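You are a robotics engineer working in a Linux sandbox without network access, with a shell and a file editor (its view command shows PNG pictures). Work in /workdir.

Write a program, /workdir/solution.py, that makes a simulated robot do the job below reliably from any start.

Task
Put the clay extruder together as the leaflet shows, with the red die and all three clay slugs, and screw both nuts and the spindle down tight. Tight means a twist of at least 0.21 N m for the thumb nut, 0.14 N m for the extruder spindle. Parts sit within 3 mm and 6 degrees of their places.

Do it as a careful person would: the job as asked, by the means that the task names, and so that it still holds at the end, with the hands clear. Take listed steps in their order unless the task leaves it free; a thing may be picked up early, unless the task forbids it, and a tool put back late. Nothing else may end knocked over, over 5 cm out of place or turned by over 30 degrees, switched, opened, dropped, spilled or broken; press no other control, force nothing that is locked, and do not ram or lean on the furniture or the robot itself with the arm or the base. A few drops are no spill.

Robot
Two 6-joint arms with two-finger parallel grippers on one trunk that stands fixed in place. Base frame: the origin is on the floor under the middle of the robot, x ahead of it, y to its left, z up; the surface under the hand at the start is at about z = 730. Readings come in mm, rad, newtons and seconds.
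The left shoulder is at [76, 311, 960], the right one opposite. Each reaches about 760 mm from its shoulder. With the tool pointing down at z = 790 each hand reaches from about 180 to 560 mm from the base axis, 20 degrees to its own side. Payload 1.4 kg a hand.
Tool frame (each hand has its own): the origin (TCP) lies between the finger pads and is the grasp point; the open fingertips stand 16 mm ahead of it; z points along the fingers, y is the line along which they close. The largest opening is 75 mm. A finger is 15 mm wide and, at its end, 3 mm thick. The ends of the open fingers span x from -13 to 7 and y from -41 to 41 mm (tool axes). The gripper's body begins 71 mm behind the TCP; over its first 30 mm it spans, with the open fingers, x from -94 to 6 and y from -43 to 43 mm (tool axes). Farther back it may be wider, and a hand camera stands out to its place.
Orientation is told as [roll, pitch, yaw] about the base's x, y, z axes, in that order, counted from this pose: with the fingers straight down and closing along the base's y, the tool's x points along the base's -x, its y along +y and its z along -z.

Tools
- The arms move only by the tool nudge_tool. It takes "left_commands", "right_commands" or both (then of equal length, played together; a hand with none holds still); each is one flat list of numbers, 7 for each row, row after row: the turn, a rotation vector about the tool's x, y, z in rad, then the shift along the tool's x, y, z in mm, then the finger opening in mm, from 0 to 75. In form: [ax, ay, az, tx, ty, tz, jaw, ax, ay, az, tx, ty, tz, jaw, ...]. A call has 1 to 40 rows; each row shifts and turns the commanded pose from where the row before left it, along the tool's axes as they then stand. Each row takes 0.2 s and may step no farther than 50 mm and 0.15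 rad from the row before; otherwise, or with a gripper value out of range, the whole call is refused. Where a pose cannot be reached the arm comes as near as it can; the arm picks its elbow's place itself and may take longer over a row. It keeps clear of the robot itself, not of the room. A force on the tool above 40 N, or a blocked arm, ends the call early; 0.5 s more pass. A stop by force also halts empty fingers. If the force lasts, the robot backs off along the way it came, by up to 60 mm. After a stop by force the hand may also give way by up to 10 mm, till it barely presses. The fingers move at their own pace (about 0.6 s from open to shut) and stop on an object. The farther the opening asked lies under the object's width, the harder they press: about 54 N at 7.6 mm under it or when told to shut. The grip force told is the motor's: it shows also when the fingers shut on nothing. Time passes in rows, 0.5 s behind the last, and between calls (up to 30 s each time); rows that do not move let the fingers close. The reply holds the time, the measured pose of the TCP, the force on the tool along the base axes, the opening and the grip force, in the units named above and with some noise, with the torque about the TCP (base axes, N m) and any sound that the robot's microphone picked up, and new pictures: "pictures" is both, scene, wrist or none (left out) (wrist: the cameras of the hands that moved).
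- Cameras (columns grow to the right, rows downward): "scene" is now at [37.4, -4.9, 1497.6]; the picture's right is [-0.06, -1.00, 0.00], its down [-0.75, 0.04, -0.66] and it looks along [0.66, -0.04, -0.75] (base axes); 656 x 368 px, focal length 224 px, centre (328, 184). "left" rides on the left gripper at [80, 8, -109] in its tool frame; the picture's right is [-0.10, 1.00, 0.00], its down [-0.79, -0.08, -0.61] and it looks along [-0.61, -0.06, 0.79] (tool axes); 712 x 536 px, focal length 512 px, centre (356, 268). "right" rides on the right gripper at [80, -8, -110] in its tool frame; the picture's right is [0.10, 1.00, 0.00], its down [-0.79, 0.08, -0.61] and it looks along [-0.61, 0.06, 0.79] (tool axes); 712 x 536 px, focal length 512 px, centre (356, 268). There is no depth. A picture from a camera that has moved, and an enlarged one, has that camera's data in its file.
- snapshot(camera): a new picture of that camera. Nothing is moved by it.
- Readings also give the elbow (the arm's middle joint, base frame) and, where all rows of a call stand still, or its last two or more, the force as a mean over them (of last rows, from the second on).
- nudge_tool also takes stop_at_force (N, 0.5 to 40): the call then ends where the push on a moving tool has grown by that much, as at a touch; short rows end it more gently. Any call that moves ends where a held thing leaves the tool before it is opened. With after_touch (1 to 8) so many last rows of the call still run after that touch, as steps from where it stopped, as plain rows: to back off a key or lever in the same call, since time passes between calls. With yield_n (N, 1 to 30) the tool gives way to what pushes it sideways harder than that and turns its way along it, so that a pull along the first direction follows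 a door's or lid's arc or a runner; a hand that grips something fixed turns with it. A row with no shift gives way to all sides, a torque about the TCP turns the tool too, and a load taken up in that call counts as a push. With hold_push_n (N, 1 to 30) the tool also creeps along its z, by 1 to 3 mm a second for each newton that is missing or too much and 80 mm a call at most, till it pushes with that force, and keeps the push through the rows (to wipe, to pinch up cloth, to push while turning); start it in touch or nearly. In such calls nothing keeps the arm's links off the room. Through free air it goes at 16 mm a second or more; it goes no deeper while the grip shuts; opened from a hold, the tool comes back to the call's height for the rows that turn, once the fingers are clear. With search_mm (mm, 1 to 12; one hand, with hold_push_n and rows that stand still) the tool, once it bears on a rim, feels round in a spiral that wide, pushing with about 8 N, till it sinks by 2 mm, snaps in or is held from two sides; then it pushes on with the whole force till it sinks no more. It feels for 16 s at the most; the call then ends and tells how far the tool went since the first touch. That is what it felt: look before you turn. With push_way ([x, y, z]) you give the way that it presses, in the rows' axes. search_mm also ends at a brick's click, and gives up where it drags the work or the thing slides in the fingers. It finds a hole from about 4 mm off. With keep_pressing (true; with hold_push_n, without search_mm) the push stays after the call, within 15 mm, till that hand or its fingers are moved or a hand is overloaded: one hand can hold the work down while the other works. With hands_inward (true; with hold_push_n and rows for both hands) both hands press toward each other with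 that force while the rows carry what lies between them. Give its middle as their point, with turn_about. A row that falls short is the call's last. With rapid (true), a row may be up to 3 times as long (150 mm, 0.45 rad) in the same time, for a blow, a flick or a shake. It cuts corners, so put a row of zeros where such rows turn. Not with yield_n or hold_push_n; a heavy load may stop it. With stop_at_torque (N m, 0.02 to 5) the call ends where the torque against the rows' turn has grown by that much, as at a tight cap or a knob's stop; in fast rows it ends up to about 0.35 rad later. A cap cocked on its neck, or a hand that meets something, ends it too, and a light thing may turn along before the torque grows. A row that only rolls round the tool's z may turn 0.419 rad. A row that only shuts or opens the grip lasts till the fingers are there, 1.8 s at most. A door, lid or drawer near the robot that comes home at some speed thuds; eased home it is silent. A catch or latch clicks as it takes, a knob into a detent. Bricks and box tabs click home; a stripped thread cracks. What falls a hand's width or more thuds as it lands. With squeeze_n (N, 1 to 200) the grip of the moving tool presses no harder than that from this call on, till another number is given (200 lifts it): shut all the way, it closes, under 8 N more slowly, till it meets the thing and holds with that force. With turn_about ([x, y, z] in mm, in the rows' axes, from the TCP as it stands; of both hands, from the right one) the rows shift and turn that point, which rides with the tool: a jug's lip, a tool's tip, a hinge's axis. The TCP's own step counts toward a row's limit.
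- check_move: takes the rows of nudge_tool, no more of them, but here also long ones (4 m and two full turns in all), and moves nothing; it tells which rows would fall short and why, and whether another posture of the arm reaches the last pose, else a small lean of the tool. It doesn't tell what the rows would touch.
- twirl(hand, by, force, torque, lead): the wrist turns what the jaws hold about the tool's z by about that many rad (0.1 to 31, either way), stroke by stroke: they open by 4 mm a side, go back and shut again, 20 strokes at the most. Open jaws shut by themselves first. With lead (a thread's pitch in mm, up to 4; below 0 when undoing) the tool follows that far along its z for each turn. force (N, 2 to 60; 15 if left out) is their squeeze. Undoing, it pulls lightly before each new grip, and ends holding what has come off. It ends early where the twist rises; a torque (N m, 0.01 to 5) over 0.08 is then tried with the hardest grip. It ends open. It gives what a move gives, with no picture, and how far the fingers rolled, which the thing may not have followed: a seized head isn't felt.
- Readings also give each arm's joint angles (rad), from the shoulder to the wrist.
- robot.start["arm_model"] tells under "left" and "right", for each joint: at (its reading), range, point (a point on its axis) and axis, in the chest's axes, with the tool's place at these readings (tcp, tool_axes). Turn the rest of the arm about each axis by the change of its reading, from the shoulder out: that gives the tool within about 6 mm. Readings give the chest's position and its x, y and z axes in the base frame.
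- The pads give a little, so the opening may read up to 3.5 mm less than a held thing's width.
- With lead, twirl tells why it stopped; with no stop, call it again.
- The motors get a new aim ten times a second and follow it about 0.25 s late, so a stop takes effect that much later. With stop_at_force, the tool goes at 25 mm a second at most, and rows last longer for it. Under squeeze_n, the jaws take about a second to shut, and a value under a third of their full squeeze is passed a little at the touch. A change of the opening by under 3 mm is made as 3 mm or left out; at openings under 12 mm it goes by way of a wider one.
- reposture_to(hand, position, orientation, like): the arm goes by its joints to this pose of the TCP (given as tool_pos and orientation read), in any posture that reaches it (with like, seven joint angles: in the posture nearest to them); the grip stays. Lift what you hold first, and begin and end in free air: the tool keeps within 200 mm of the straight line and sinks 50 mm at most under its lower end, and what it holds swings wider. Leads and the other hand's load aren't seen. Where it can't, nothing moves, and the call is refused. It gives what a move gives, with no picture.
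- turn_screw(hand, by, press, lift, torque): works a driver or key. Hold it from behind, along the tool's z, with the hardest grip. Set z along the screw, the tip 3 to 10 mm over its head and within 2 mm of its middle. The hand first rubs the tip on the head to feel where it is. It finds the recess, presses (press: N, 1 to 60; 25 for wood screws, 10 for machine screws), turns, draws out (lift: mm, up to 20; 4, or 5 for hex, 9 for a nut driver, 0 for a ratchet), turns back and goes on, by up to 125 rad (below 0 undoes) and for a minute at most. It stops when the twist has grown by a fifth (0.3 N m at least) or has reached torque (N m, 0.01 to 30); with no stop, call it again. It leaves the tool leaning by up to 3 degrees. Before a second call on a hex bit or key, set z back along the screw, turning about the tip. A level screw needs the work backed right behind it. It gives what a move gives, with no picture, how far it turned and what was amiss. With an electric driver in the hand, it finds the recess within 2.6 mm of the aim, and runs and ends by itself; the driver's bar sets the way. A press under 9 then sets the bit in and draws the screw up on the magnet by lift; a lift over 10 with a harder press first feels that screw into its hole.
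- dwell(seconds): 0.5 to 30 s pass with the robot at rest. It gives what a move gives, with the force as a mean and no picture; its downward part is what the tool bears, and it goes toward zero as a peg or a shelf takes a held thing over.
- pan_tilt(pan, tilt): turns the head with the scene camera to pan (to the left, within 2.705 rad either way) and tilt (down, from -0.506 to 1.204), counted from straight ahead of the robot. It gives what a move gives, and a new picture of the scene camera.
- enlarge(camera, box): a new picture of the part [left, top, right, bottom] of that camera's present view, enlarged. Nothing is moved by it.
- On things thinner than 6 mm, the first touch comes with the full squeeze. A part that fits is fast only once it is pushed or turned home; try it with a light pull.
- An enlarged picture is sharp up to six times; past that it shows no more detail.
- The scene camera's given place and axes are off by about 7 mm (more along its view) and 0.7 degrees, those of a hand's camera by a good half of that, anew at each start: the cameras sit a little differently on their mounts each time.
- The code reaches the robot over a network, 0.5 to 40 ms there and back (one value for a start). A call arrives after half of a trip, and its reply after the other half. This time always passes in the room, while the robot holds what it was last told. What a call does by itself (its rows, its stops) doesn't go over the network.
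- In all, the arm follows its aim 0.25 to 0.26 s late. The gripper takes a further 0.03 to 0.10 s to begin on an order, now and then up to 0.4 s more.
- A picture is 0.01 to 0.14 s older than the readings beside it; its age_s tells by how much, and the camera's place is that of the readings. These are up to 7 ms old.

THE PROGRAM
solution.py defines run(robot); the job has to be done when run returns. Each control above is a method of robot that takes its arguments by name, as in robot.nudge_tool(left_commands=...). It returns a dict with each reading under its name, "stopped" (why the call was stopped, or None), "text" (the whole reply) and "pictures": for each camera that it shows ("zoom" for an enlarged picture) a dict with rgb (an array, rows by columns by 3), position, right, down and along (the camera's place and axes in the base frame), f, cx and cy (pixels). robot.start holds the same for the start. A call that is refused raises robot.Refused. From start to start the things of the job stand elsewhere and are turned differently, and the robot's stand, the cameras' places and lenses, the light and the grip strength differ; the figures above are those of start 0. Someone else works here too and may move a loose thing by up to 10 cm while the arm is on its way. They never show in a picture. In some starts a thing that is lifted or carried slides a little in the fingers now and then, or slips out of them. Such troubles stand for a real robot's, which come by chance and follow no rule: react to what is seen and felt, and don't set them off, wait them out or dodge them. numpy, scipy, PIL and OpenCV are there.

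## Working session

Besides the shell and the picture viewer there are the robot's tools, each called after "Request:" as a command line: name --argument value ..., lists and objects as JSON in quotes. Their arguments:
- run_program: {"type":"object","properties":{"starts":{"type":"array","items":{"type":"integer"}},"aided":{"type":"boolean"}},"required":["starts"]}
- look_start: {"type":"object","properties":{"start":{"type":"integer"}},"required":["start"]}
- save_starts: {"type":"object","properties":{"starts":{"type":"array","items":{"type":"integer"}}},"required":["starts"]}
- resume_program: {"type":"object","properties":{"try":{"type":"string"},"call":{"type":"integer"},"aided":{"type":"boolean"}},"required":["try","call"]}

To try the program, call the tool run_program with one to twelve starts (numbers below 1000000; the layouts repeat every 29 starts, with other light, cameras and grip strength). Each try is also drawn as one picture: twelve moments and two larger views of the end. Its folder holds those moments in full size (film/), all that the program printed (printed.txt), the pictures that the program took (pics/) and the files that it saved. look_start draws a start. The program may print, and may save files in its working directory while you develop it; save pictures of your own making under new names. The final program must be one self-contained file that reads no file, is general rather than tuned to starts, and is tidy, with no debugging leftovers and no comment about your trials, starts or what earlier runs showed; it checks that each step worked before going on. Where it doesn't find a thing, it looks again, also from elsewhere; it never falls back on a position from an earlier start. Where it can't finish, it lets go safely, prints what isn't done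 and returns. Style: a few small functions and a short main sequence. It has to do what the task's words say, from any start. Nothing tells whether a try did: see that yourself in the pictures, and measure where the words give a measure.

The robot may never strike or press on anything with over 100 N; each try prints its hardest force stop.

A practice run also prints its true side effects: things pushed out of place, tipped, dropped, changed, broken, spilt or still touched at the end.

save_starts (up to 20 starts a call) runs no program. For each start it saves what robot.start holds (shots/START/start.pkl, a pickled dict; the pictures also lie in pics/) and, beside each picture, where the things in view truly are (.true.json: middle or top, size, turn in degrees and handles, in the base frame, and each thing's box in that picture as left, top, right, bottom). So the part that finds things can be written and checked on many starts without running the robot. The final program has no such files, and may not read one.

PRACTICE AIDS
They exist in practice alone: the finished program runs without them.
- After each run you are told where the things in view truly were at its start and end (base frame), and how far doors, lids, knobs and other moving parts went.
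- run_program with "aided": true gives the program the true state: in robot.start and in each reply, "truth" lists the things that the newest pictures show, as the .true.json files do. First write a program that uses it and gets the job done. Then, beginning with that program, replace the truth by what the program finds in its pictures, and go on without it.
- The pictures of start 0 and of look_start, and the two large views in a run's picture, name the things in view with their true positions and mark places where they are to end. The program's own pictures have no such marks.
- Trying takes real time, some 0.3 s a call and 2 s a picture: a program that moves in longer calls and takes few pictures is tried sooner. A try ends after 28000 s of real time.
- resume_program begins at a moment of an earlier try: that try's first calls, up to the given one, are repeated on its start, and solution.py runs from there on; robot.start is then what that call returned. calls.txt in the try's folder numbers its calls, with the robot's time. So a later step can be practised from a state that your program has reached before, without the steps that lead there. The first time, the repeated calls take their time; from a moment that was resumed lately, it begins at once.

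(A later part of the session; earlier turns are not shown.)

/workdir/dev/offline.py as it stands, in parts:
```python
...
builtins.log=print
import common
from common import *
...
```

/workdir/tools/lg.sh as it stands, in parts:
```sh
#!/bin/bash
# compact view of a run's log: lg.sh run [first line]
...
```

View /tmp/m.png

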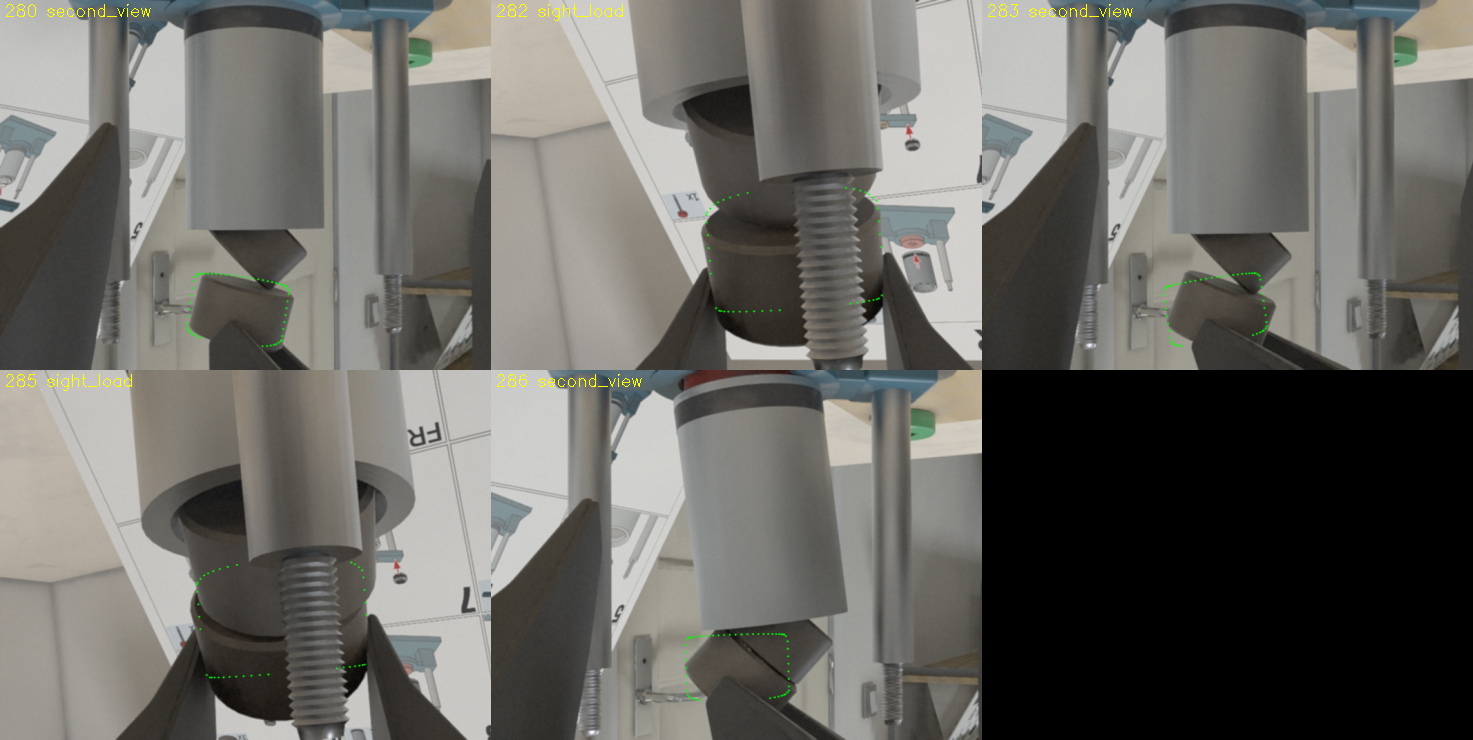

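```bash
cd /workdir; export OMP_NUM_THREADS=1; tools/lg.sh 034_start1 396 170 | grep -v -E "follow|watch|anchor" | sed -n '/CHECKPOINT taken/,/CHECKPOINT mounted/p' | cut -c1-140; python dev/vw.py 034_start1:205,206,207,208,209,210,211,212,213,214,240,241,242,243
```

```text
CHECKPOINT taken 194 111
#195 l20} t=294.1 [502.1,119.5,959.1] F[0.7,-0.1,-0.5] M[-0.01,0.04,0.0] o=37.2 g=5.9
  load 0.98 [ 0.06  0.02 -0.01  0.01 -0.03 -0.01]
#204 l11} t=298.7 [562.5,79.7,911.2] F[-0.9,0.6,-1.0] M[-0.02,0.01,-0.02] o=37.0 g=5.1
  load 0.77 [-0.34 -0.08  0.89  0.01 -1.28  0.  ]
#206 r1} t=300.0 [271.9,-424.3,999.1] F[0.0,0.7,0.8] M[-0.05,0.03,0.01] o=74.5 g=0.0
#207 r21} t=305.8 [479.2,-5.6,869.9] F[-0.5,-0.6,1.0] M[-0.02,0.01,0.0] o=74.5 g=0.1
  load2 0.53 [-0.12 -0.02  0.22  0.    0.07  0.01] OFF [ 1.82 14.8   1.09] TRUE [-1.  2. 16.] yaw -135.0 tilt 23 stand ([566.0,74.0,834.0],-
#209 l3} t=307.6 [561.6,79.9,908.0] F[-2.3,1.1,-1.7] M[0.01,-0.05,0.0] o=37.0 g=4.6
  lower [ 0.13 -0.21 11.2  -0.39 -0.29  0.14] [-2.3  1.1 -1.7]
#210 l7} t=309.6 [561.6,80.2,900.2] F[0.7,-0.3,0.3] M[-0.02,0.02,-0.01] o=37.0 g=4.4
  lower [0.24 0.08 3.33 0.13 0.18 0.27] [ 0.7 -0.3  0.3]
  lower [0.24 0.08 3.33 0.13 0.18 0.27] [ 0.7 -0.3  0.3]
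#211 l2} t=310.5 [562.4,79.6,899.4] F[0.9,-0.2,0.5] M[0.03,0.03,-0.03] o=37.0 g=5.2
  lower [ 1.03 -0.52  2.54  0.09  0.    0.25] [ 0.9 -0.2  0.5]
#212 l1} t=311.3 [562.5,79.8,899.7] F[0.5,0.0,0.2] M[-0.04,0.02,0.03] o=37.0 g=4.8
  load 0.78 [  1.46   0.13  -1.12   0.36 -24.98  -0.14]
  load2 0.54 [-0.83  0.08  1.12  0.07 -0.21 -0.03] OFF [ 9.83  4.43 25.38] TRUE [-1.  2.  4.] yaw -135.0 tilt 24 stand ([566.0,74.0,834.0],-
#215 l5} t=314.9 [561.5,81.3,910.5] F[0.8,-0.6,0.2] M[-0.01,-0.02,-0.01] o=37.0 g=5.3
  load 0.67 [ 0.34  0.18  0.17 -0.09 -1.5   0.05]
  load2 0.5 [-0.2  -0.    0.09 -0.02  0.59  0.  ] OFF [ 7.23 14.32 25.63] TRUE [-3.  3. 14.] yaw -135.0 tilt 24 stand ([566.0,74.0,834.0],-3
#218 l23} t=321.9 [566.0,77.8,919.9] F[-3.8,1.6,-1.0] M[-0.01,-0.02,0.01] o=37.0 g=5.5
  load 0.65 [ 0.41 -0.1  -0.86  0.02  0.53 -0.02]
  load2 0.52 [ 0.46  0.13 -0.58  0.05  0.36 -0.02] OFF [ 1.1  17.69  0.64] TRUE [-2.  3. 21.] yaw -132.0 tilt 49 stand ([566.0,74.0,834.0],-
#221 l4} t=325.1 [565.1,77.6,913.0] F[0.1,0.7,-0.3] M[0.0,0.0,-0.01] o=37.0 g=5.5
  lower [ 0.26  0.42 10.74 -0.24  0.21 -0.  ] [ 0.1  0.7 -0.3]
#222 l6} t=326.8 [565.3,76.8,905.0] F[-0.9,0.7,-0.8] M[-0.02,-0.03,-0.01] o=37.0 g=4.9
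  lower [ 0.54 -0.41  2.8   0.12 -0.33  0.04] [-0.9  0.7 -0.8]
  lower [ 0.54 -0.41  2.8   0.12 -0.33  0.04] [-0.9  0.7 -0.8]
#223 l2} t=327.8 [565.9,76.5,903.9] F[0.0,0.4,0.3] M[0.02,0.02,0.01] o=37.0 g=4.8
  lower [ 1.15 -0.71  1.72  0.16 -0.43  0.09] [0.  0.4 0.3]
#224 l1} t=328.5 [565.9,76.5,904.0] F[0.2,0.3,0.2] M[-0.02,0.05,0.0] o=37.0 g=5.1
  load 0.71 [-0.49  0.19  1.16  0.1  -1.13 -0.01]
  load2 0.58 [-0.28  0.07  0.11  0.08  0.87 -0.06] OFF [3.35 1.05 1.44] TRUE [-2.  3.  4.] yaw -132.0 tilt 49 stand ([566.0,74.0,834.0],-35.
#227 l5} t=331.7 [563.3,76.1,916.0] F[0.4,-0.5,-0.6] M[0.01,0.01,0.02] o=37.0 g=5.2
  load 0.8 [ 1.53  0.08 -4.48  3.35  3.47 -1.91]
  load2 0.58 [-0.16 -0.1   0.4   0.09 -0.91 -0.06] OFF [ 4.08 15.8   3.08] TRUE [-5.  2. 15.] yaw -132.0 tilt 50 stand ([566.0,74.0,834.0],-
#230 l3} t=334.5 [566.0,76.7,914.2] F[4.2,-1.1,0.7] M[0.01,0.02,-0.02] o=37.0 g=4.2
  load 0.77 [ 0.34  0.05 -0.3   0.13 -0.58 -0.07]
  load2 0.59 [-1.37 -0.42  1.54 -0.22  0.4   0.15] OFF [ 0.38 12.97  0.9 ] TRUE [-2.  3. 13.] yaw -132.0 tilt 49 stand ([566.0,74.0,834.0],-
#233 l2} t=337.1 [566.5,76.9,910.8] F[1.0,-0.4,0.4] M[-0.02,-0.02,0.0] o=37.0 g=5.4
  lower [ 1.07 -0.39  9.68  0.43  0.14  0.17] [ 1.  -0.4  0.4]
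#234 l1} t=337.9 [565.3,77.7,911.6] F[2.1,-1.7,0.1] M[0.02,0.02,0.02] o=37.0 g=5.2
  lower [-0.09  0.44 10.53 -0.11 -0.09 -0.13] [ 2.1 -1.7  0.1]
#235 l6} t=339.6 [566.3,76.9,903.1] F[0.7,-0.9,-0.4] M[-0.01,0.01,-0.01] o=37.0 g=4.4
  lower [ 0.98 -0.37  2.08 -0.15 -0.56 -0.1 ] [ 0.7 -0.9 -0.4]
  lower [ 0.98 -0.37  2.08 -0.15 -0.56 -0.1 ] [ 0.7 -0.9 -0.4]
#236 l1} t=340.3 [566.9,76.5,902.2] F[1.1,0.0,0.5] M[0.02,0.02,0.03] o=37.0 g=5.2
  lower [ 1.58 -0.77  1.2  -0.26 -0.7  -0.04] [1.1 0.  0.5]
#237 l1} t=341.1 [566.9,76.5,902.1] F[2.4,-0.7,0.3] M[0.01,0.03,0.0] o=37.0 g=5.3
  load 0.86 [-0.05  0.09 -0.07  0.2  -0.27 -0.1 ]
  load2 0.73 [-0.42  0.01  0.52  0.1   0.11 -0.06] OFF [0.95 2.64 1.52] TRUE [0. 2. 3.] yaw -132.0 tilt 47 stand ([566.0,74.0,834.0],-35.0,0
#240 l1} t=343.8 [566.9,76.5,902.1] F[1.0,0.4,-0.4] M[0.0,0.02,-0.01] o=43.0 g=0.2
#241 l15} t=347.3 [527.9,96.5,973.7] F[1.1,-0.4,0.0] M[-0.01,-0.01,0.01] o=43.0 g=0.1
  part 0.42 OFF [ 1.9  -3.14  1.06] TRUE [1. 1. 1.] yaw -129.0 tilt 47 stand ([566.0,74.0,834.0],-35.0,0)
CHECKPOINT mounted 243 128
CHECKPOINT taken 267 134
#268 l27} t=384.1 [545.9,85.9,934.5] F[1.2,-0.2,-0.4] M[-0.01,-0.02,0.0] o=36.8 g=6.9
  load 0.96 [ 0.01 -0.06  0.21 -0.01 -0.1   0.02]
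#277 l4} t=387.2 [568.8,75.0,927.0] F[-1.8,0.0,4.2] M[0.01,0.03,0.0] o=37.0 g=7.5
  load 0.82 [-0.93  0.02 -0.04  0.29 11.4  -0.33]
#279 r19} t=392.8 [483.1,-46.9,882.7] F[1.2,0.3,0.4] M[-0.02,0.05,-0.02] o=74.5 g=0.0
  load2 0.9 [-0.1   0.12  0.67 -0.02  6.45  0.14] OFF [ 2.82 30.06 15.14] TRUE [1. 1. 1.] yaw -129.0 tilt 47 stand ([566.0,74.0,834.0],-35.0
#281 l14} t=396.6 [568.6,76.9,920.1] F[2.9,-0.9,3.5] M[-0.02,-0.02,-0.03] o=37.0 g=7.8
  load 0.72 [-0.96  0.21 -1.24  0.14  1.18 -0.16]
  load2 0.5 [-0.    0.13 -0.65 -0.02 -0.92  0.04] OFF [ 9.68 28.93  9.02] TRUE [0. 2. 1.] yaw -129.0 tilt 46 stand ([566.0,74.0,834.0],-35.0
#284 l8} t=400.3 [565.9,77.9,911.5] F[3.3,-1.7,5.0] M[-0.03,-0.12,0.0] o=37.0 g=6.9
  load 0.67 [ 1.05  0.04 -0.91  0.13 -0.88 -0.15]
  load2 0.55 [ 6.09 -0.33 -0.75 -0.14 -3.45  0.13] OFF [ 0.78 13.32  4.49] TRUE [-9.  8.  4.] yaw -129.0 tilt 42 stand ([566.0,74.0,834.0],-
#287 l4} t=403.6 [567.7,76.9,911.4] F[1.2,-0.9,4.7] M[0.0,-0.12,-0.06] o=37.0 g=7.8
#288 l2} t=404.5 [569.5,76.1,910.8] F[3.5,-2.2,6.1] M[0.01,-0.04,0.02] o=37.0 g=7.7
  lower [ 2.46 -0.93 12.19 -0.24 -0.54 -0.02] [ 3.5 -2.2  6.1]
#289 l2} t=405.4 [568.6,76.2,910.3] F[3.0,-1.5,6.6] M[0.01,-0.06,0.03] o=37.0 g=7.6
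  lower [ 1.57 -0.82 11.7  -0.31 -0.7  -0.08] [ 3.  -1.5  6.6]
#290 l2} t=406.5 [567.9,75.8,910.7] F[4.6,-2.4,7.4] M[0.04,-0.04,-0.08] o=37.0 g=7.6
  lower [ 0.88 -1.24 12.06 -0.1  -0.23  0.04] [ 4.6 -2.4  7.4]
#291 l2} t=407.4 [568.0,77.1,908.9] F[0.7,-1.0,6.2] M[-0.03,-0.11,0.05] o=37.0 g=7.9
  lower [ 1.01  0.09 10.29 -0.3  -0.51 -0.05] [ 0.7 -1.   6.2]
#292 l6} t=409.2 [569.7,75.1,906.3] F[3.0,-1.0,8.1] M[0.03,-0.08,-0.05] o=37.0 g=7.8
  lower [ 2.67 -1.92  7.71 -0.4  -0.97 -0.09] [ 3.  -1.   8.1]
  lower [ 2.67 -1.92  7.71 -0.4  -0.97 -0.09] [ 3.  -1.   8.1]
  lower [ 2.67 -1.92  7.71 -0.4  -0.97 -0.09] [ 3.  -1.   8.1]
#293 l1} t=409.9 [568.5,75.7,907.4] F[1.7,-1.8,6.4] M[-0.05,-0.1,-0.01] o=37.1 g=7.8
  load 0.56 [ 3.79  0.01  0.41  0.09  1.57 -0.11]
  load2 0.55 [ 1.06 -0.13 -2.54 -0.1  -3.8   0.1 ] OFF [ 4.44 11.76  0.28] TRUE [-6.  5.  3.] yaw -128.0 tilt 46 stand ([566.0,74.0,834.0],-
#296 l3} t=413.5 [565.1,77.0,910.1] F[3.5,-1.8,5.6] M[-0.03,-0.08,-0.04] o=37.0 g=7.7
  load 0.54 [ 0.13  0.05 -0.19 -0.09 -0.01  0.13]
  load2 0.47 [ 0.34 -0.02 -1.07  0.05 -1.23 -0.06] OFF [ 0.52 13.58  3.93] TRUE [-10.   6.   3.] yaw -127.0 tilt 45 stand ([566.0,74.0,834.0
#299 l4} t=417.1 [561.2,79.1,911.2] F[2.2,-0.9,5.2] M[0.0,-0.01,-0.02] o=37.0 g=7.3
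  load 0.59 [ 0.25  0.01 -1.12  0.14 -0.71 -0.2 ]
  load2 0.45 [ 1.33 -0.02  0.59 -0.08  1.2   0.11] OFF [ 6.09 11.33  3.22] TRUE [-13.   8.   4.] yaw -128.0 tilt 42 stand ([566.0,74.0,834.0
#302 l3} t=420.4 [561.9,78.9,910.9] F[2.5,-1.9,4.9] M[-0.03,-0.01,-0.01] o=37.0 g=8.2
  load 0.63 [ 0.31 -0.09 -0.05  0.09  1.9  -0.16]
  load2 0.52 [ 0.05  0.04 -0.08  0.   -0.11 -0.02] OFF [ 4.44 14.01  1.82] TRUE [-13.   8.   4.] yaw -128.0 tilt 42 stand ([566.0,74.0,834.0
#305 l2} t=423.9 [562.5,77.3,910.2] F[2.3,-0.9,5.1] M[0.02,0.02,-0.06] o=37.0 g=7.8
#306 l3} t=425.0 [564.9,77.9,908.7] F[1.7,-1.0,5.0] M[-0.01,-0.04,0.02] o=37.0 g=8.1
  lower [-0.11  1.   12.01 -0.04  0.05  0.23] [ 1.7 -1.   5. ]
#307 l2} t=426.0 [566.8,76.2,907.5] F[0.6,-0.1,5.5] M[0.01,0.03,0.05] o=37.0 g=7.1
  lower [ 1.75 -0.7  10.83 -0.1  -0.48 -0.16] [ 0.6 -0.1  5.5]
#308 l2} t=426.9 [566.8,76.2,907.6] F[1.1,-1.0,4.9] M[-0.03,-0.09,-0.02] o=37.0 g=7.9
  lower [ 1.74 -0.7  10.94 -0.06 -0.56 -0.18] [ 1.1 -1.   4.9]
#309 l2} t=427.8 [565.8,76.0,908.0] F[2.0,-1.4,5.6] M[0.03,-0.06,-0.04] o=37.0 g=7.6
  lower [ 0.72 -0.9  11.35 -0.28 -0.84 -0.05] [ 2.  -1.4  5.6]
#310 l7} t=429.8 [568.1,76.1,905.5] F[2.0,-1.5,5.6] M[0.01,-0.04,-0.02] o=37.0 g=7.5
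  lower [ 3.02 -0.79  8.87 -0.46 -1.07  0.14] [ 2.  -1.5  5.6]
  lower [ 3.02 -0.79  8.87 -0.46 -1.07  0.14] [ 2.  -1.5  5.6]
  lower [ 3.02 -0.79  8.87 -0.46 -1.07  0.14] [ 2.  -1.5  5.6]
#311 l1} t=430.5 [567.5,76.9,906.6] F[1.1,-2.2,5.4] M[0.02,-0.13,0.01] o=37.0 g=8.3
  load 0.63 [ 0.78  0.25 -1.73  0.1   1.06 -0.02]
  load2 0.58 [-0.9   0.04 -1.1  -0.06 -3.09  0.06] OFF [ 2.02 12.08  2.74] TRUE [-9.  5.  3.] yaw -127.0 tilt 46 stand ([566.0,74.0,834.0],-
#314 l3} t=434.0 [564.2,77.8,909.2] F[3.1,-1.7,3.6] M[-0.03,-0.13,-0.05] o=37.0 g=8.6
  load 0.63 [ 0.22  0.11  0.1  -0.07  1.37  0.17]
  load2 0.52 [-0.29 -0.21  0.37 -0.06  0.08  0.07] OFF [ 3.32 12.43  3.33] TRUE [-11.   6.   4.] yaw -127.0 tilt 44 stand ([566.0,74.0,834.0
#317 l3} t=437.5 [562.7,78.9,909.1] F[2.7,-0.9,4.9] M[0.01,-0.01,-0.01] o=37.0 g=7.5
  load 0.64 [ 0.99 -0.27  1.    0.04  1.14 -0.2 ]
  load2 0.57 [-1.06  0.    0.07 -0.    0.72  0.02] OFF [ 4.98 15.53  2.54] TRUE [-13.   7.   4.] yaw -127.0 tilt 43 stand ([566.0,74.0,834.0
#320 l3} t=441.2 [563.6,77.1,907.6] F[1.5,-1.1,4.7] M[0.08,0.04,-0.08] o=37.0 g=7.8
  load 0.71 [ 0.02 -0.17  0.58 -0.04  0.14  0.  ]
  load2 0.51 [-3.46  0.66 -2.25 -0.14 -3.91  0.2 ] OFF [ 1.6  13.16  3.99] TRUE [-11.   7.   4.] yaw -127.0 tilt 44 stand ([566.0,74.0,834.0
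#323 l4} t=444.9 [566.7,76.6,908.1] F[0.3,-0.9,2.2] M[-0.05,-0.07,-0.04] o=37.0 g=7.6
#324 l2} t=445.8 [567.3,74.1,907.0] F[1.5,-0.3,4.1] M[0.02,-0.02,-0.05] o=37.0 g=8.1
  lower [ 1.4  -1.03 12.21 -0.06 -0.52 -0.  ] [ 1.5 -0.3  4.1]
#325 l2} t=446.8 [568.1,74.6,906.5] F[2.3,-1.4,4.6] M[0.05,-0.04,-0.02] o=37.0 g=7.7
  lower [ 2.2  -0.52 11.73 -0.15 -0.73 -0.01] [ 2.3 -1.4  4.6]
#326 l2} t=447.7 [567.9,75.3,906.6] F[2.3,-1.2,3.3] M[0.03,-0.12,-0.01] o=37.0 g=8.0
  lower [ 2.02  0.19 11.82 -0.22 -0.63 -0.09] [ 2.3 -1.2  3.3]
#327 l2} t=448.6 [566.7,73.9,906.9] F[3.0,-1.6,2.9] M[-0.02,-0.14,-0.03] o=37.0 g=7.8
  lower [ 0.81 -1.22 12.1  -0.19 -0.4   0.05] [ 3.  -1.6  2.9]
#328 l7} t=450.6 [569.7,74.1,903.7] F[3.7,-1.3,7.3] M[0.05,-0.07,-0.02] o=37.0 g=8.2
  lower [ 3.75 -0.98  8.98 -0.85 -1.67  0.  ] [ 3.7 -1.3  7.3]
  lower [ 3.75 -0.98  8.98 -0.85 -1.67  0.  ] [ 3.7 -1.3  7.3]
  lower [ 3.75 -0.98  8.98 -0.85 -1.67  0.  ] [ 3.7 -1.3  7.3]
#329 l1} t=451.3 [568.7,74.5,905.0] F[2.6,-0.9,4.8] M[-0.02,-0.15,-0.05] o=37.1 g=7.6
  load 0.64 [-0.59 -0.08 -0.22  0.09 -1.53 -0.15]
  load2 0.49 [-4.53 -1.    1.9  -0.14  0.54  0.18] OFF [13.06 11.12  2.06] TRUE [-7.  3.  2.] yaw -126.0 tilt 48 stand ([566.0,74.0,834.0],-
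#332 l3} t=454.8 [565.9,75.7,906.9] F[1.9,-0.8,4.2] M[-0.01,-0.13,-0.02] o=37.1 g=7.7
  load 0.68 [ 0.16  0.09 -0.23 -0.01  0.03  0.04]
  load2 0.56 [-2.03  0.12 -1.56 -0.09 -4.54  0.11] OFF [ 2.44 12.18  2.08] TRUE [-9.  5.  3.] yaw -126.0 tilt 46 stand ([565.0,74.0,834.0],-
#335 l2} t=458.3 [563.9,77.4,908.4] F[2.8,-1.7,4.1] M[-0.03,-0.1,0.0] o=37.1 g=7.9
  load 0.6 [-0.35  0.18  0.29  0.15  0.29 -0.17]
  load2 0.46 [-2.75 -0.35  1.13  0.03 -3.03 -0.06] OFF [ 2.83 11.83  3.43] TRUE [-11.   6.   4.] yaw -126.0 tilt 46 stand ([565.0,74.0,834.0
#338 l3} t=461.9 [561.7,78.4,909.1] F[2.6,-2.8,3.9] M[-0.06,-0.01,0.02] o=37.0 g=7.7
  load 0.59 [ 0.21  0.15 -0.44 -0.03  2.35  0.13]
  load2 0.51 [-2.18 -0.23  0.75  0.03 -1.52 -0.04] OFF [ 5.92 14.32  4.16] TRUE [-13.   7.   4.] yaw -126.0 tilt 44 stand ([565.0,74.0,834.0
#341 l4} t=465.5 [563.0,80.7,907.7] F[2.2,-1.7,4.1] M[0.01,0.04,0.02] o=37.0 g=7.4
#342 l3} t=466.6 [565.3,78.8,906.2] F[-0.8,-0.4,2.8] M[0.0,-0.02,-0.03] o=37.0 g=7.9
  lower [-0.87  0.36 11.81  0.12 -0.21  0.12] [-0.8 -0.4  2.8]
#343 l2} t=467.6 [568.2,78.5,904.9] F[-0.2,-0.3,4.6] M[-0.06,-0.01,0.04] o=37.0 g=7.5
  lower [ 2.03  0.07 10.52 -0.05 -0.44 -0.15] [-0.2 -0.3  4.6]
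#344 l2} t=468.5 [567.6,77.9,905.5] F[2.3,-0.7,4.0] M[0.0,-0.01,0.01] o=37.0 g=7.4
  lower [ 1.4  -0.53 11.13 -0.19 -0.57 -0.07] [ 2.3 -0.7  4. ]
#345 l2} t=469.5 [567.0,77.0,905.5] F[3.4,-1.1,5.3] M[0.03,-0.01,-0.04] o=37.0 g=8.0
  lower [ 0.79 -1.44 11.13 -0.14 -0.59 -0.09] [ 3.4 -1.1  5.3]
#346 l7} t=471.4 [569.8,77.7,903.2] F[1.8,-1.2,6.5] M[-0.03,0.0,0.0] o=37.0 g=7.4
  lower [ 3.57 -0.71  8.87 -0.55 -1.22  0.04] [ 1.8 -1.2  6.5]
  lower [ 3.57 -0.71  8.87 -0.55 -1.22  0.04] [ 1.8 -1.2  6.5]
  lower [ 3.57 -0.71  8.87 -0.55 -1.22  0.04] [ 1.8 -1.2  6.5]
#347 l1} t=472.1 [568.9,77.3,904.4] F[2.7,-1.0,2.8] M[-0.06,-0.11,-0.03] o=37.0 g=8.4
  load 0.68 [-2.76 -0.39 -1.21  0.    2.71 -0.22]
  load2 0.61 [-0.81 -0.22 -0.1  -0.25 -3.96  0.39] OFF [ 3.26 11.81  0.58] TRUE [-7.  5.  3.] yaw -126.0 tilt 47 stand ([565.0,74.0,834.0],-
#350 l3} t=475.7 [565.8,78.9,906.6] F[2.1,-1.0,2.4] M[0.0,-0.1,0.02] o=37.0 g=7.4
  load 0.71 [ 1.04 -0.15  1.02 -0.05  0.48  0.02]
  load2 0.5 [-0.06 -0.04 -0.11 -0.06 -0.28  0.09] OFF [ 2.85 11.9   5.01] TRUE [-10.   6.   3.] yaw -126.0 tilt 46 stand ([565.0,74.0,834.0]
#353 l5} t=479.6 [561.9,80.8,906.8] F[1.9,-1.1,3.2] M[-0.01,-0.02,0.02] o=37.0 g=7.6
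  load 0.75 [-1.56 -0.33  0.83  0.05 -1.94 -0.22]
  load2 0.58 [-0.23 -0.04  0.14 -0.   -0.35  0.03] OFF [ 3.76 16.92  0.4 ] TRUE [-13.   8.   4.] yaw -126.0 tilt 43 stand ([565.0,74.0,834.0
#356 l2} t=482.8 [564.3,78.6,905.4] F[0.8,-0.3,3.1] M[0.02,-0.02,-0.02] o=37.0 g=7.9
  load 0.72 [ 2.32 -0.03  0.12  0.06 -3.21 -0.11]
  load2 0.58 [-2.07  0.02 -1.76 -0.15 -1.2   0.21] OFF [ 0.73 13.06  4.85] TRUE [-10.   7.   4.] yaw -126.0 tilt 44 stand ([565.0,74.0,834.0
#359 l5} t=486.7 [567.5,77.2,906.1] F[1.5,0.4,3.4] M[-0.06,-0.07,-0.02] o=37.0 g=7.8
#360 l2} t=487.6 [567.5,76.9,905.1] F[0.6,-0.7,4.4] M[0.01,-0.05,0.0] o=37.0 g=8.3
  lower [ 1.01 -0.71 12.28  0.04 -0.31  0.26] [ 0.6 -0.7  4.4]
#361 l2} t=488.6 [568.4,78.0,904.3] F[2.0,-1.4,5.8] M[0.06,0.03,0.02] o=37.0 g=7.5
  lower [ 1.91  0.42 11.51 -0.33 -0.76  0.18] [ 2.  -1.4  5.8]
#362 l2} t=489.5 [568.1,77.1,904.3] F[1.7,-1.0,3.9] M[-0.03,-0.01,0.02] o=37.0 g=7.7
  lower [ 1.63 -0.48 11.48 -0.26 -0.35 -0.24] [ 1.7 -1.   3.9]
#363 l2} t=490.5 [567.3,76.2,904.5] F[2.9,-1.4,4.1] M[0.0,0.02,0.0] o=37.0 g=8.0
  lower [ 0.81 -1.39 11.68 -0.19 -0.51 -0.34] [ 2.9 -1.4  4.1]
#364 l7} t=492.4 [569.6,75.0,901.9] F[1.5,-0.7,6.4] M[0.0,0.01,-0.04] o=37.0 g=8.6
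  lower [ 3.06 -2.59  9.12 -0.39 -1.18 -0.04] [ 1.5 -0.7  6.4]
  lower [ 3.06 -2.59  9.12 -0.39 -1.18 -0.04] [ 1.5 -0.7  6.4]
  lower [ 3.06 -2.59  9.12 -0.39 -1.18 -0.04] [ 1.5 -0.7  6.4]
#365 l1} t=493.1 [568.8,75.7,903.8] F[3.5,-1.0,3.4] M[-0.06,-0.11,-0.03] o=37.0 g=7.7
  load 0.65 [ 1.6  -0.38  1.05 -0.01 -1.98 -0.14]
  load2 0.49 [ 1.27 -0.17 -0.99  0.07  0.6  -0.08] OFF [7.97 5.02 0.74] TRUE [-7.  4.  2.] yaw -125.0 tilt 50 stand ([565.0,74.0,834.0],-35.
#368 l3} t=496.9 [565.7,77.2,905.8] F[3.7,-2.0,1.6] M[-0.05,-0.08,-0.02] o=37.0 g=8.0
< truncated lines 187-266 >
#451 r20} t=616.5 [274.4,-425.6,994.4] F[-0.8,0.4,-1.2] M[0.01,-0.04,0.04] o=74.5 g=0.1
#452 l31} t=624.8 [483.2,202.5,851.3] F[-0.1,1.2,0.0] M[0.02,-0.04,-0.03] o=36.4 g=3.8
  load 0.35 [-2.82  0.33 -1.45 -0.02  4.35  0.61]
TROUBLE the slug can't be put there with this grip
#454 l1} t=625.9 [483.3,202.5,851.3] F[-1.3,0.9,-0.1] M[-0.01,0.02,0.01] o=36.4 g=3.9
#455 l19} t=630.9 [423.7,227.1,831.0] F[0.2,0.6,-1.1] M[-0.02,0.01,0.01] o=36.4 g=3.7
  load 0.51 [ 0.54 -0.06  0.38  0.03 -2.03 -0.23]
#457 l7} t=633.1 [455.1,185.3,825.4] F[-0.2,-0.6,0.4] M[-0.03,0.0,0.03] o=36.4 g=4.0
#458 l6} t=634.8 [454.7,184.8,807.8] F[0.4,0.2,0.8] M[0.03,0.03,0.0] o=36.4 g=3.7
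#459 l1} t=635.8 [455.2,184.7,808.3] F[0.2,0.2,1.1] M[0.0,0.05,0.05] o=42.4 g=0.1
#460 l10} t=638.3 [424.4,226.8,821.3] F[-0.2,-0.6,-0.9] M[-0.04,-0.01,-0.02] o=42.4 g=0.2
#461 r1} t=639.0 [274.7,-425.9,994.6] F[0.0,0.0,-0.2] M[-0.02,0.02,-0.01] o=74.5 g=0.1
#462 l22} t=644.0 [266.1,423.1,999.4] F[0.0,0.3,-0.1] M[-0.01,-0.02,-0.01] o=42.4 g=0.0
  seed slug [444. 180. 758.] 0.57 [452.18 185.5  753.04] 0
FETCH slug [452.2 185.5 753. ] tilt 0 TRUE d[ 3.2 -3.5  0. ] tilt 0 left 0.98 55.0 pitch 40 roll 0 False
#470 l1} t=647.7 [266.5,424.0,999.6] F[-0.3,-0.5,-0.2] M[0.02,-0.03,0.01] o=52.4 g=0.1
#471 l15} t=651.3 [410.7,199.6,809.2] F[0.4,0.9,-0.7] M[0.02,0.02,-0.01] o=52.4 g=0.2
  close slug 0.57,0.94,0 0.57,0.93,0 0.57,0.94,0 0.07,0.51,68 0.14,0.54,65 0.07,0.50,73 0.24,0.66,51 0.11,0.56,66 0.10,0.53,45
  seen slug [453.6 186.4 752.3] tilt 0 TRUE d[ 4.6 -2.6 -0.7] tilt 0 shift [ 1.4   0.86 -0.74] [1.8  0.09] moved []
#480 l4} t=655.1 [434.7,192.9,774.2] F[-0.4,-0.8,0.6] M[-0.01,0.03,0.01] o=52.4 g=0.0
#481 l4} t=656.4 [445.2,192.4,764.5] F[-0.6,0.3,1.3] M[-0.02,-0.01,0.0] o=52.4 g=0.1
#482 l1} t=657.2 [445.0,192.6,764.9] F[1.1,-1.0,-0.5] M[0.02,-0.02,-0.01] o=52.4 g=0.1
#483 l1} t=657.9 [443.8,192.0,766.0] F[1.0,-0.6,-0.4] M[0.0,0.02,0.01] o=52.4 g=0.1
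  miss [ 0.34  0.22 -0.47]
#484 l1,'squeeze_n': 6} t=659.6 [443.1,192.0,766.2] F[0.7,0.1,-0.7] M[-0.03,0.0,0.01] o=37.3 g=5.0
#485 l6} t=661.4 [442.2,192.4,794.1] F[0.4,0.3,-0.7] M[0.02,-0.01,-0.02] o=37.3 g=4.4
  load 0.93 [ 0.12 -0.09 -0.82 -0.23 -0.11  0.18]
  held slug [451.7 186.2 781. ] tilt 0 TRUE d[ 3.7 -3.8 -0. ] tilt 0
CHECKPOINT taken 486 223
#487 l14} t=665.0 [528.4,96.1,958.0] F[-2.8,0.4,-1.2] M[-0.03,0.0,-0.01] o=37.3 g=4.7
  load 0.98 [-0.01 -0.03  0.1  -0.09  0.12  0.06]
#496 l8} t=668.5 [558.5,76.8,915.9] F[-0.3,0.0,0.2] M[-0.03,-0.01,-0.03] o=37.3 g=5.0
  load 0.96 [-0.08 -0.02  0.09  0.04  0.44 -0.04]
#498 r20} t=674.2 [478.1,-35.1,950.9] F[-1.3,-0.2,-0.2] M[0.01,0.02,-0.05] o=74.5 g=0.1
  load2 0.91 [ 0.18  0.04 -0.28 -0.01  0.25 -0.03] OFF [ 3.08 15.7   0.88] TRUE [-3. -1. 16.] yaw -143.0 tilt 1 stand ([566.0,74.0,834.0],-3
#500 l1} t=675.3 [560.7,78.0,913.5] F[1.7,-1.3,-0.3] M[0.04,0.02,-0.02] o=37.3 g=4.9
  load 0.87 [-0.01  0.03  0.02  0.02 -0.04 -0.02]
  load2 0.86 [ 0.3   0.01 -0.42 -0.08  0.21  0.06] OFF [ 3.26 12.68  0.27] TRUE [-2. -2. 13.] yaw -143.0 tilt 0 stand ([566.0,74.0,834.0],-3
#503 l1} t=677.8 [563.4,81.2,916.0] F[3.4,-1.1,-0.2] M[0.01,0.0,-0.04] o=37.3 g=4.5
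  load 0.96 [ 0.06 -0.01 -0.08 -0.06  0.05  0.04]
  load2 0.79 [ 0.22  0.11 -0.58  0.07  0.53 -0.1 ] OFF [ 1.63 14.86  0.26] TRUE [ 1.  2. 15.] yaw -143.0 tilt 0 stand ([566.0,74.0,834.0],-3
#506 l3} t=680.4 [561.4,81.4,910.9] F[0.3,0.6,-0.3] M[-0.01,0.01,-0.01] o=37.3 g=5.0
  lower [-0.34  0.97  9.75  0.06  0.42  0.06] [ 0.3  0.6 -0.3]
#507 l1} t=681.2 [562.6,80.1,911.8] F[-2.3,0.7,-0.8] M[-0.03,0.0,0.02] o=37.3 g=5.1
  lower [ 0.81 -0.34 10.7  -0.03 -0.1  -0.06] [-2.3  0.7 -0.8]
#508 l1} t=681.9 [560.9,80.3,909.7] F[0.7,0.1,-0.5] M[0.01,0.01,-0.01] o=37.3 g=4.6
  lower [-0.85 -0.14  8.58  0.02  0.   -0.06] [ 0.7  0.1 -0.5]
#509 l1} t=682.6 [561.9,79.7,911.1] F[0.6,-1.0,-0.2] M[0.01,0.01,0.0] o=37.3 g=4.5
  lower [ 0.11 -0.75 10.    0.02 -0.19 -0.1 ] [ 0.6 -1.  -0.2]
#510 l6} t=684.4 [561.9,80.9,904.9] F[-0.3,0.3,-0.3] M[-0.04,0.02,0.01] o=37.3 g=5.0
  lower [ 0.2   0.48  3.79 -0.03 -0.1  -0.06] [-0.3  0.3 -0.3]
  lower [ 0.2   0.48  3.79 -0.03 -0.1  -0.06] [-0.3  0.3 -0.3]
#511 l1} t=685.1 [562.0,80.2,903.7] F[-0.2,-0.2,0.1] M[-0.01,0.02,0.01] o=37.3 g=5.1
  lower [ 0.3  -0.23  2.59 -0.02 -0.17 -0.02] [-0.2 -0.2  0.1]
#512 l1} t=685.9 [562.2,80.4,904.2] F[-1.3,0.6,-0.2] M[0.03,0.03,-0.01] o=37.3 g=4.9
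  load 0.89 [ 0.14  0.02 -0.18 -0.01 -0.05  0.  ]
  load2 0.89 [ 0.33  0.1  -0.32  0.08 -0.11 -0.09] OFF [1.16 3.94 1.01] TRUE [0. 2. 4.] yaw -143.0 tilt 1 stand ([566.0,74.0,834.0],-35.0,0)
#515 l5} t=688.9 [563.3,80.5,915.8] F[-0.3,0.8,-1.1] M[0.01,-0.02,0.0] o=37.3 g=4.8
  load 0.97 [-0.2  -0.05  0.32 -0.01 -0.02  0.  ]
  load2 0.91 [ 0.23  0.12 -0.58  0.08  0.56 -0.08] OFF [ 1.49 15.49  0.49] TRUE [ 1.  2. 16.] yaw -143.0 tilt 1 stand ([566.0,74.0,834.0],-3
#518 l3} t=691.7 [561.4,80.3,912.6] F[0.6,-0.1,-0.9] M[0.0,-0.01,0.01] o=37.3 g=4.5
  lower [-0.7   0.27 12.22  0.35 -0.1  -0.11] [ 0.6 -0.1 -0.9]
#519 l2} t=692.7 [561.6,80.0,908.8] F[0.6,-1.2,0.1] M[0.02,0.01,0.01] o=37.3 g=5.0
  lower [-0.46 -0.01  8.41 -0.07  0.09  0.31] [ 0.6 -1.2  0.1]
#520 l5} t=694.2 [561.4,81.2,902.4] F[0.2,0.4,-0.1] M[0.04,-0.02,-0.02] o=37.3 g=4.7
  lower [-0.58  1.22  2.01 -0.19  0.02  0.35] [ 0.2  0.4 -0.1]
  lower [-0.58  1.22  2.01 -0.19  0.02  0.35] [ 0.2  0.4 -0.1]
#521 l2} t=695.1 [562.2,81.3,901.9] F[-0.6,0.1,-1.4] M[-0.01,-0.02,0.0] o=37.3 g=5.1
  lower [ 0.22  1.33  1.51 -0.19  0.02  0.35] [-0.6  0.1 -1.4]
#522 l1} t=695.9 [562.2,81.3,901.9] F[-0.3,1.0,0.3] M[0.01,0.0,0.05] o=37.3 g=4.6
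  load 0.92 [ 0.31  0.04 -0.31 -0.01 -0.33  0.01]
  load2 0.87 [ 0.19  0.07 -0.2   0.04  0.02 -0.07] OFF [0.35 1.77 0.85] TRUE [0. 1. 2.] yaw -143.0 tilt 0 stand ([566.0,74.0,834.0],-35.0,0)
#525 l1} t=698.2 [562.9,80.3,901.7] F[-1.9,0.6,-0.2] M[0.03,0.0,-0.01] o=43.3 g=0.1
#526 l10} t=700.8 [530.5,96.1,943.9] F[1.4,-0.5,-0.3] M[0.0,0.0,0.01] o=43.3 g=0.1
  part 0.45 OFF [ 2.08 -9.2   3.83] TRUE [ -2.   1. -44.] yaw -140.0 tilt 0 stand ([566.0,74.0,834.0],-35.0,0)
CHECKPOINT mounted 528 235
CHECKPOINT taken 552 239
#553 l22} t=732.1 [548.4,83.8,944.0] F[-2.9,1.3,-1.7] M[-0.04,-0.02,0.05] o=37.0 g=3.8
  load 0.98 [ 0.17  0.02 -0.11 -0.01 -0.09 -0.  ]
#562 l5} t=735.2 [563.2,77.4,916.0] F[0.7,-0.3,-1.0] M[0.01,-0.02,0.05] o=37.0 g=4.0
  load 0.94 [ 0.07  0.   -0.14 -0.04  0.29  0.01]
#564 r20} t=741.4 [528.9,-49.2,919.3] F[-1.6,-0.5,0.1] M[-0.01,-0.01,-0.01] o=74.5 g=0.1
  load2 0.87 [ 0.43 -0.06 -0.24 -0.27 -0.67  0.15] OFF [ 0.62 13.99  0.54] TRUE [ 0.  0. 14.] yaw -149.0 tilt 0 stand ([566.0,74.0,834.0],-3
#566 l2} t=742.8 [563.7,78.0,911.9] F[-3.5,1.4,-1.7] M[-0.03,-0.02,-0.01] o=37.0 g=3.9
  lower [ 0.68  0.55 10.32  0.01 -0.2  -0.03] [-3.5  1.4 -1.7]
#567 l1} t=743.5 [562.2,77.3,911.0] F[3.8,-1.1,-0.3] M[0.01,-0.01,-0.02] o=37.0 g=3.8
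  lower [-0.81 -0.16  9.39  0.15 -0.01 -0.11] [ 3.8 -1.1 -0.3]
#568 l1} t=744.2 [563.5,77.4,912.2] F[2.4,-1.0,-0.4] M[0.02,0.04,-0.01] o=37.0 g=3.9
  lower [ 0.47 -0.04 10.6  -0.23  0.03  0.32] [ 2.4 -1.  -0.4]
#569 l6} t=746.1 [561.9,77.8,901.7] F[-0.9,0.0,-1.0] M[-0.01,-0.01,-0.05] o=37.0 g=4.3
  lower [-0.98  0.36  0.11  0.06 -0.1  -0.14] [-0.9  0.  -1. ]
  lower [-0.98  0.36  0.11  0.06 -0.1  -0.14] [-0.9  0.  -1. ]
#570 l1} t=746.8 [561.8,78.0,900.4] F[2.0,-0.8,0.3] M[0.0,0.01,-0.02] o=37.0 g=4.3
  lower [-1.06  0.56 -1.19  0.06 -0.1  -0.14] [ 2.  -0.8  0.3]
#571 l1} t=747.6 [561.8,78.0,900.5] F[1.2,-0.4,0.0] M[0.03,0.01,0.02] o=37.0 g=3.9
  load 0.89 [ 0.37  0.02 -0.18  0.   -0.79 -0.01]
  load2 0.91 [-0.31  0.03  0.44  0.11  0.15 -0.09] OFF [ 1.58 -1.24  0.2 ] TRUE [-2.  1. -1.] yaw -149.0 tilt 0 stand ([566.0,74.0,834.0],-3
#574 l1} t=750.6 [561.7,78.1,901.2] F[-1.0,-0.8,-0.6] M[0.02,0.01,0.0] o=43.0 g=0.1
#575 l5} t=752.2 [549.8,83.6,926.2] F[2.1,-0.9,-0.7] M[0.01,-0.03,0.02] o=43.0 g=0.0
  part 0.43 OFF [ 1.03 -3.53  0.99] TRUE [ -1.   0. -22.] yaw -150.0 tilt 0 stand ([566.0,74.0,834.0],-35.0,0)
CHECKPOINT mounted 577 247
CHECKPOINT taken 602 254
#603 l18} t=788.8 [548.7,85.1,943.1] F[2.0,-0.2,0.1] M[0.01,0.0,0.01] o=20.6 g=26.8
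  load 0.96 [ 0.1  -0.07 -0.02 -0.06 -0.03  0.04]
#612 l4} t=792.1 [561.5,77.2,917.4] F[-3.5,1.9,-0.7] M[-0.01,0.01,-0.02] o=20.6 g=26.8
  load 0.97 [ 0.03  0.02 -0.06  0.06  0.11 -0.03]
#614 r21} t=798.4 [537.8,-40.6,911.2] F[-1.5,-0.1,0.4] M[0.01,0.0,-0.05] o=74.5 g=0.0
  load2 0.76 [ 0.25  0.13 -0.49  0.13  1.13 -0.09] OFF [ 1.28 15.92  1.94] TRUE [-1.   0.  15.5] yaw 84.0 tilt 0 stand ([566.0,74.0,834.0],-
#616 l4} t=800.3 [561.9,77.8,908.2] F[1.5,-0.5,-0.3] M[0.03,0.03,-0.02] o=20.6 g=26.2
  lower [-0.23  0.35  7.06 -0.12  0.29  0.25] [ 1.5 -0.5 -0.3]
#617 l4} t=801.6 [561.6,77.5,905.2] F[-1.3,1.2,0.4] M[-0.01,0.03,0.0] o=20.6 g=26.6
  lower [-0.5   0.05  4.08 -0.21  0.09  0.25] [-1.3  1.2  0.4]
  lower [-0.5   0.05  4.08 -0.21  0.09  0.25] [-1.3  1.2  0.4]
#618 l3} t=802.8 [561.8,77.4,902.0] F[0.8,-0.6,3.9] M[0.01,0.1,-0.01] o=20.6 g=26.0
  lower [-0.27 -0.05  0.89 -0.15 -0.01  0.31] [ 0.8 -0.6  3.9]
#619 l1} t=803.5 [561.9,77.5,902.4] F[-1.5,0.9,-0.6] M[0.0,-0.01,-0.03] o=20.6 g=26.5
  load 0.91 [ 0.17  0.03 -0.27 -0.06  0.06  0.04]
  load2 0.83 [ 0.69  0.04 -0.76 -0.08 -0.32  0.04] OFF [0.51 0.54 1.94] TRUE [-1.   0.   0.5] yaw 84.0 tilt 2 stand ([566.0,74.0,834.0],-35.
#622 l1} t=806.6 [561.0,77.6,901.9] F[0.6,-0.6,-0.4] M[0.0,0.03,0.03] o=26.6 g=0.0
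#623 l5} t=808.2 [549.1,82.7,927.0] F[0.9,0.2,-0.2] M[0.0,0.0,0.0] o=26.6 g=0.1
  part 0.83 OFF [ 0.43 -0.19  0.32] TRUE [-1.   0.  -0.5] yaw 84.0 tilt 0 stand ([566.0,74.0,834.0],-35.0,0)
CHECKPOINT mounted 625 263
CHECKPOINT taken 652 268
#653 l15} t=845.4 [535.1,97.5,960.5] F[1.5,-0.7,-3.1] M[0.06,0.06,-0.02] o=29.9 g=32.3
  load 0.97 [ 0.07  0.   -0.03 -0.02  0.    0.03]
#662 l5} t=848.4 [559.5,78.8,950.4] F[-2.2,0.9,-4.3] M[0.02,0.03,-0.04] o=29.9 g=32.5
  load 0.94 [ 0.02  0.02 -0.02 -0.01  0.01  0.  ]
#664 r20} t=854.1 [514.3,-51.0,1013.4] F[1.0,0.1,-0.5] M[-0.01,0.05,-0.02] o=74.5 g=0.1
  load2 0.78 [-0.86 -1.07  1.78  0.55 -0.05  0.66] OFF [ 2.73 33.11  0.91] TRUE [-3.  -0.  32.9] yaw 145.0 tilt 0 stand ([566.0,74.0,834.0],
#666 l4} t=855.8 [563.4,78.8,942.5] F[-3.2,1.4,-4.8] M[0.03,-0.03,-0.02] o=29.9 g=32.6
  lower [ 1.15 -0.47 25.    0.14 -0.01 -0.24] [-3.2  1.4 -4.8]
#667 l1} t=856.5 [562.5,79.5,941.9] F[1.8,-0.6,-3.9] M[-0.01,0.03,-0.02] o=29.9 g=33.1
  lower [ 0.27  0.24 24.4   0.07 -0.04 -0.17] [ 1.8 -0.6 -3.9]
#668 l5} t=858.1 [560.8,78.8,937.0] F[1.5,0.0,-3.2] M[0.02,0.08,-0.05] o=29.9 g=33.1
  lower [-1.38 -0.45 19.48  0.11  0.01 -0.28] [ 1.5  0.  -3.2]
  lower [-1.38 -0.45 19.48  0.11  0.01 -0.28] [ 1.5  0.  -3.2]
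#669 l11} t=860.8 [562.1,78.1,917.6] F[-2.2,0.2,-4.2] M[0.0,-0.02,0.0] o=29.9 g=32.6
  lower [ 0.1  -1.11  0.05 -0.03 -0.18 -0.06] [-2.2  0.2 -4.2]
#670 l1} t=861.6 [561.9,78.9,918.7] F[2.2,-1.1,-2.9] M[-0.01,0.03,0.05] o=29.9 g=32.4
  load 0.92 [-0.06 -0.02  0.06  0.04 -0.07 -0.04]
  load2 0.72 [ 0.56  0.04 -0.44 -0.04  0.28 -0.02] OFF [0.54 0.48 0.62] TRUE [-0.  -0.  -0.1] yaw 146.0 tilt 0 stand ([566.0,74.0,834.0],-35
#673 l1} t=864.5 [568.9,75.3,927.2] F[0.7,-0.1,0.4] M[0.0,0.05,0.0] o=35.9 g=0.2
#674 l6} t=866.2 [544.8,90.0,941.4] F[1.4,-0.7,-0.7] M[0.01,-0.02,0.02] o=35.9 g=0.1
  part 0.88 OFF [ 0.82 -0.31  1.01] TRUE [-0.  -0.  -0.1] yaw 146.0 tilt 0 stand ([566.0,74.0,834.0],-35.0,0)
CHECKPOINT mounted 676 274
CHECKPOINT taken 711 282
#712 l27} t=908.2 [502.9,91.6,972.4] F[-0.3,1.5,-1.6] M[-0.03,-0.01,0.02] o=29.2 g=26.2
  load 0.71 [-0.16  0.    0.14  0.02  0.09  0.01]
#721 l4} t=911.0 [519.5,105.4,952.7] F[1.4,-1.9,-0.3] M[0.01,-0.01,0.02] o=29.2 g=26.0
  load 0.74 [ 0.05  0.04 -0.15 -0.03  0.37 -0.04]
#723 r21} t=916.3 [556.7,-74.4,935.7] F[-2.3,0.2,-0.2] M[0.0,0.01,-0.05] o=74.5 g=0.0
  load2 0.74 [-2.24  0.28  1.85 -0.14  1.11 -0.16] OFF [2.54 7.36 1.64] TRUE [-1.1 -2.1  7. ] yaw -57.0 tilt 2 stand ([566.0,74.0,834.0],-35
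#725 l3} t=917.9 [521.0,108.6,950.1] F[0.6,-0.2,-0.2] M[0.0,0.0,0.01] o=29.2 g=26.4
  lower [ 1.34  0.05  5.06  0.3  -0.14 -0.17] [ 0.6 -0.2 -0.2]
#726 l1} t=918.6 [519.8,108.5,948.7] F[2.1,-2.0,-0.7] M[0.0,0.02,-0.02] o=29.2 g=25.5
  lower [ 0.19 -0.06  3.67 -0.14  0.38 -0.27] [ 2.1 -2.  -0.7]
#727 l5} t=920.1 [520.2,108.1,944.5] F[0.0,-1.1,2.6] M[-0.01,0.17,0.02] o=29.2 g=26.1
  lower [ 0.6  -0.45 -0.54  0.09 -0.03 -0.32] [ 0.  -1.1  2.6]
  lower [ 0.6  -0.45 -0.54  0.09 -0.03 -0.32] [ 0.  -1.1  2.6]
  lower [ 0.6  -0.45 -0.54  0.09 -0.03 -0.32] [ 0.  -1.1  2.6]
#728 l1} t=920.9 [520.5,108.3,944.6] F[-0.9,1.5,-0.2] M[-0.02,-0.03,-0.05] o=29.2 g=26.2
  load 0.76 [-0.18  0.01  0.26 -0.01  0.31 -0.01]
  load2 0.71 [-1.86  0.3   1.   -0.06  0.69 -0.07] OFF [1.48 0.06 0.81] TRUE [-0.1 -0.1  0. ] yaw -57.0 tilt 0 stand ([566.0,74.0,834.0],-35
#731 l1} t=922.8 [519.9,108.6,944.5] F[-0.8,0.9,0.6] M[0.05,-0.01,-0.01] o=35.0 g=0.0
#732 l5} t=924.3 [505.6,93.6,964.9] F[-1.4,1.7,-0.3] M[0.02,-0.01,0.02] o=35.0 g=0.0
  part 0.64 OFF [0.49 0.43 0.5 ] TRUE [-0.1 -0.1  0. ] yaw -57.0 tilt 0 stand ([566.0,74.0,834.0],-35.0,0)
CHECKPOINT mounted 734 286
CHECKPOINT taken 881 299
#882 r24} t=1192.9 [580.2,25.3,973.8] F[2.4,0.8,-0.4] M[-0.02,0.03,-0.03] o=28.9 g=26.0
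  load 0.91 [ 0.13  0.06 -0.3  -0.03 -0.94  0.07]
#891 r4} t=1195.7 [604.3,41.1,959.1] F[1.0,0.7,-0.2] M[0.0,0.02,-0.02] o=28.9 g=25.3
  load 0.84 [-0.09 -0.15  0.34  0.04  0.71 -0.06]
#893 l1} t=1197.0 [271.4,423.6,998.1] F[0.5,0.1,0.0] M[-0.02,-0.03,0.01] o=74.9 g=0.1
#894 l17} t=1202.0 [449.7,222.9,905.7] F[-0.6,0.3,1.2] M[-0.04,0.01,0.01] o=74.9 g=0.2
  load2 0.66 [ 0.42 -0.18 -0.58 -0.02 -0.03  0.06] OFF [3.54 9.38 0.47] TRUE [ 1.1 -0.9  8. ] yaw 132.0 tilt 0 stand ([566.0,74.0,834.0],-35
#896 r1} t=1203.2 [600.8,42.5,956.0] F[2.8,2.2,-0.3] M[0.03,0.02,0.01] o=28.9 g=25.9
  load 0.83 [ 0.02 -0.01  0.1  -0.01  0.62  0.01]
  load2 0.71 [ 0.49  0.36 -0.78  0.07 -0.37 -0.12] OFF [0.9  4.86 1.21] TRUE [-1.9  0.1  5. ] yaw 132.0 tilt 1 stand ([566.0,74.0,834.0],-35
#899 r3} t=1206.1 [601.5,42.4,955.1] F[1.8,1.5,-0.2] M[0.0,0.03,-0.02] o=28.9 g=25.6
  lower [ 0.22 -0.14  4.08 -0.29  0.28  0.09] [ 1.8  1.5 -0.2]
#900 r6} t=1207.8 [601.5,42.0,949.9] F[1.3,1.7,-0.7] M[-0.05,0.06,0.02] o=29.0 g=26.5
  lower [ 0.24 -0.6  -1.16  0.14 -0.41 -0.22] [ 1.3  1.7 -0.7]
  lower [ 0.24 -0.6  -1.16  0.14 -0.41 -0.22] [ 1.3  1.7 -0.7]
  lower [ 0.24 -0.6  -1.16  0.14 -0.41 -0.22] [ 1.3  1.7 -0.7]
#901 r1} t=1208.6 [601.6,41.8,950.1] F[1.4,0.0,-1.6] M[0.05,0.02,-0.02] o=29.0 g=26.0
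  load 0.89 [ 0.11  0.09 -0.14 -0.06 -0.24  0.11]
  load2 0.79 [ 0.58  0.25 -0.87 -0.02 -0.06  0.02] OFF [ 0.84 -0.15  0.45] TRUE [0.1 0.1 0. ] yaw 131.0 tilt 0 stand ([565.0,74.0,834.0],-35
#904 r1} t=1211.7 [601.4,42.3,952.0] F[-0.1,-0.4,-0.2] M[-0.02,-0.01,0.02] o=35.0 g=0.1
#905 r5} t=1213.2 [579.5,27.5,964.0] F[3.3,1.1,-0.1] M[0.03,-0.04,-0.03] o=35.0 g=0.1
  part 0.8 OFF [ 0.84 -0.17  0.63] TRUE [0.1 0.1 0. ] yaw 131.0 tilt 0 stand ([565.0,74.0,834.0],-35.0,0)
CHECKPOINT mounted 907 308
```

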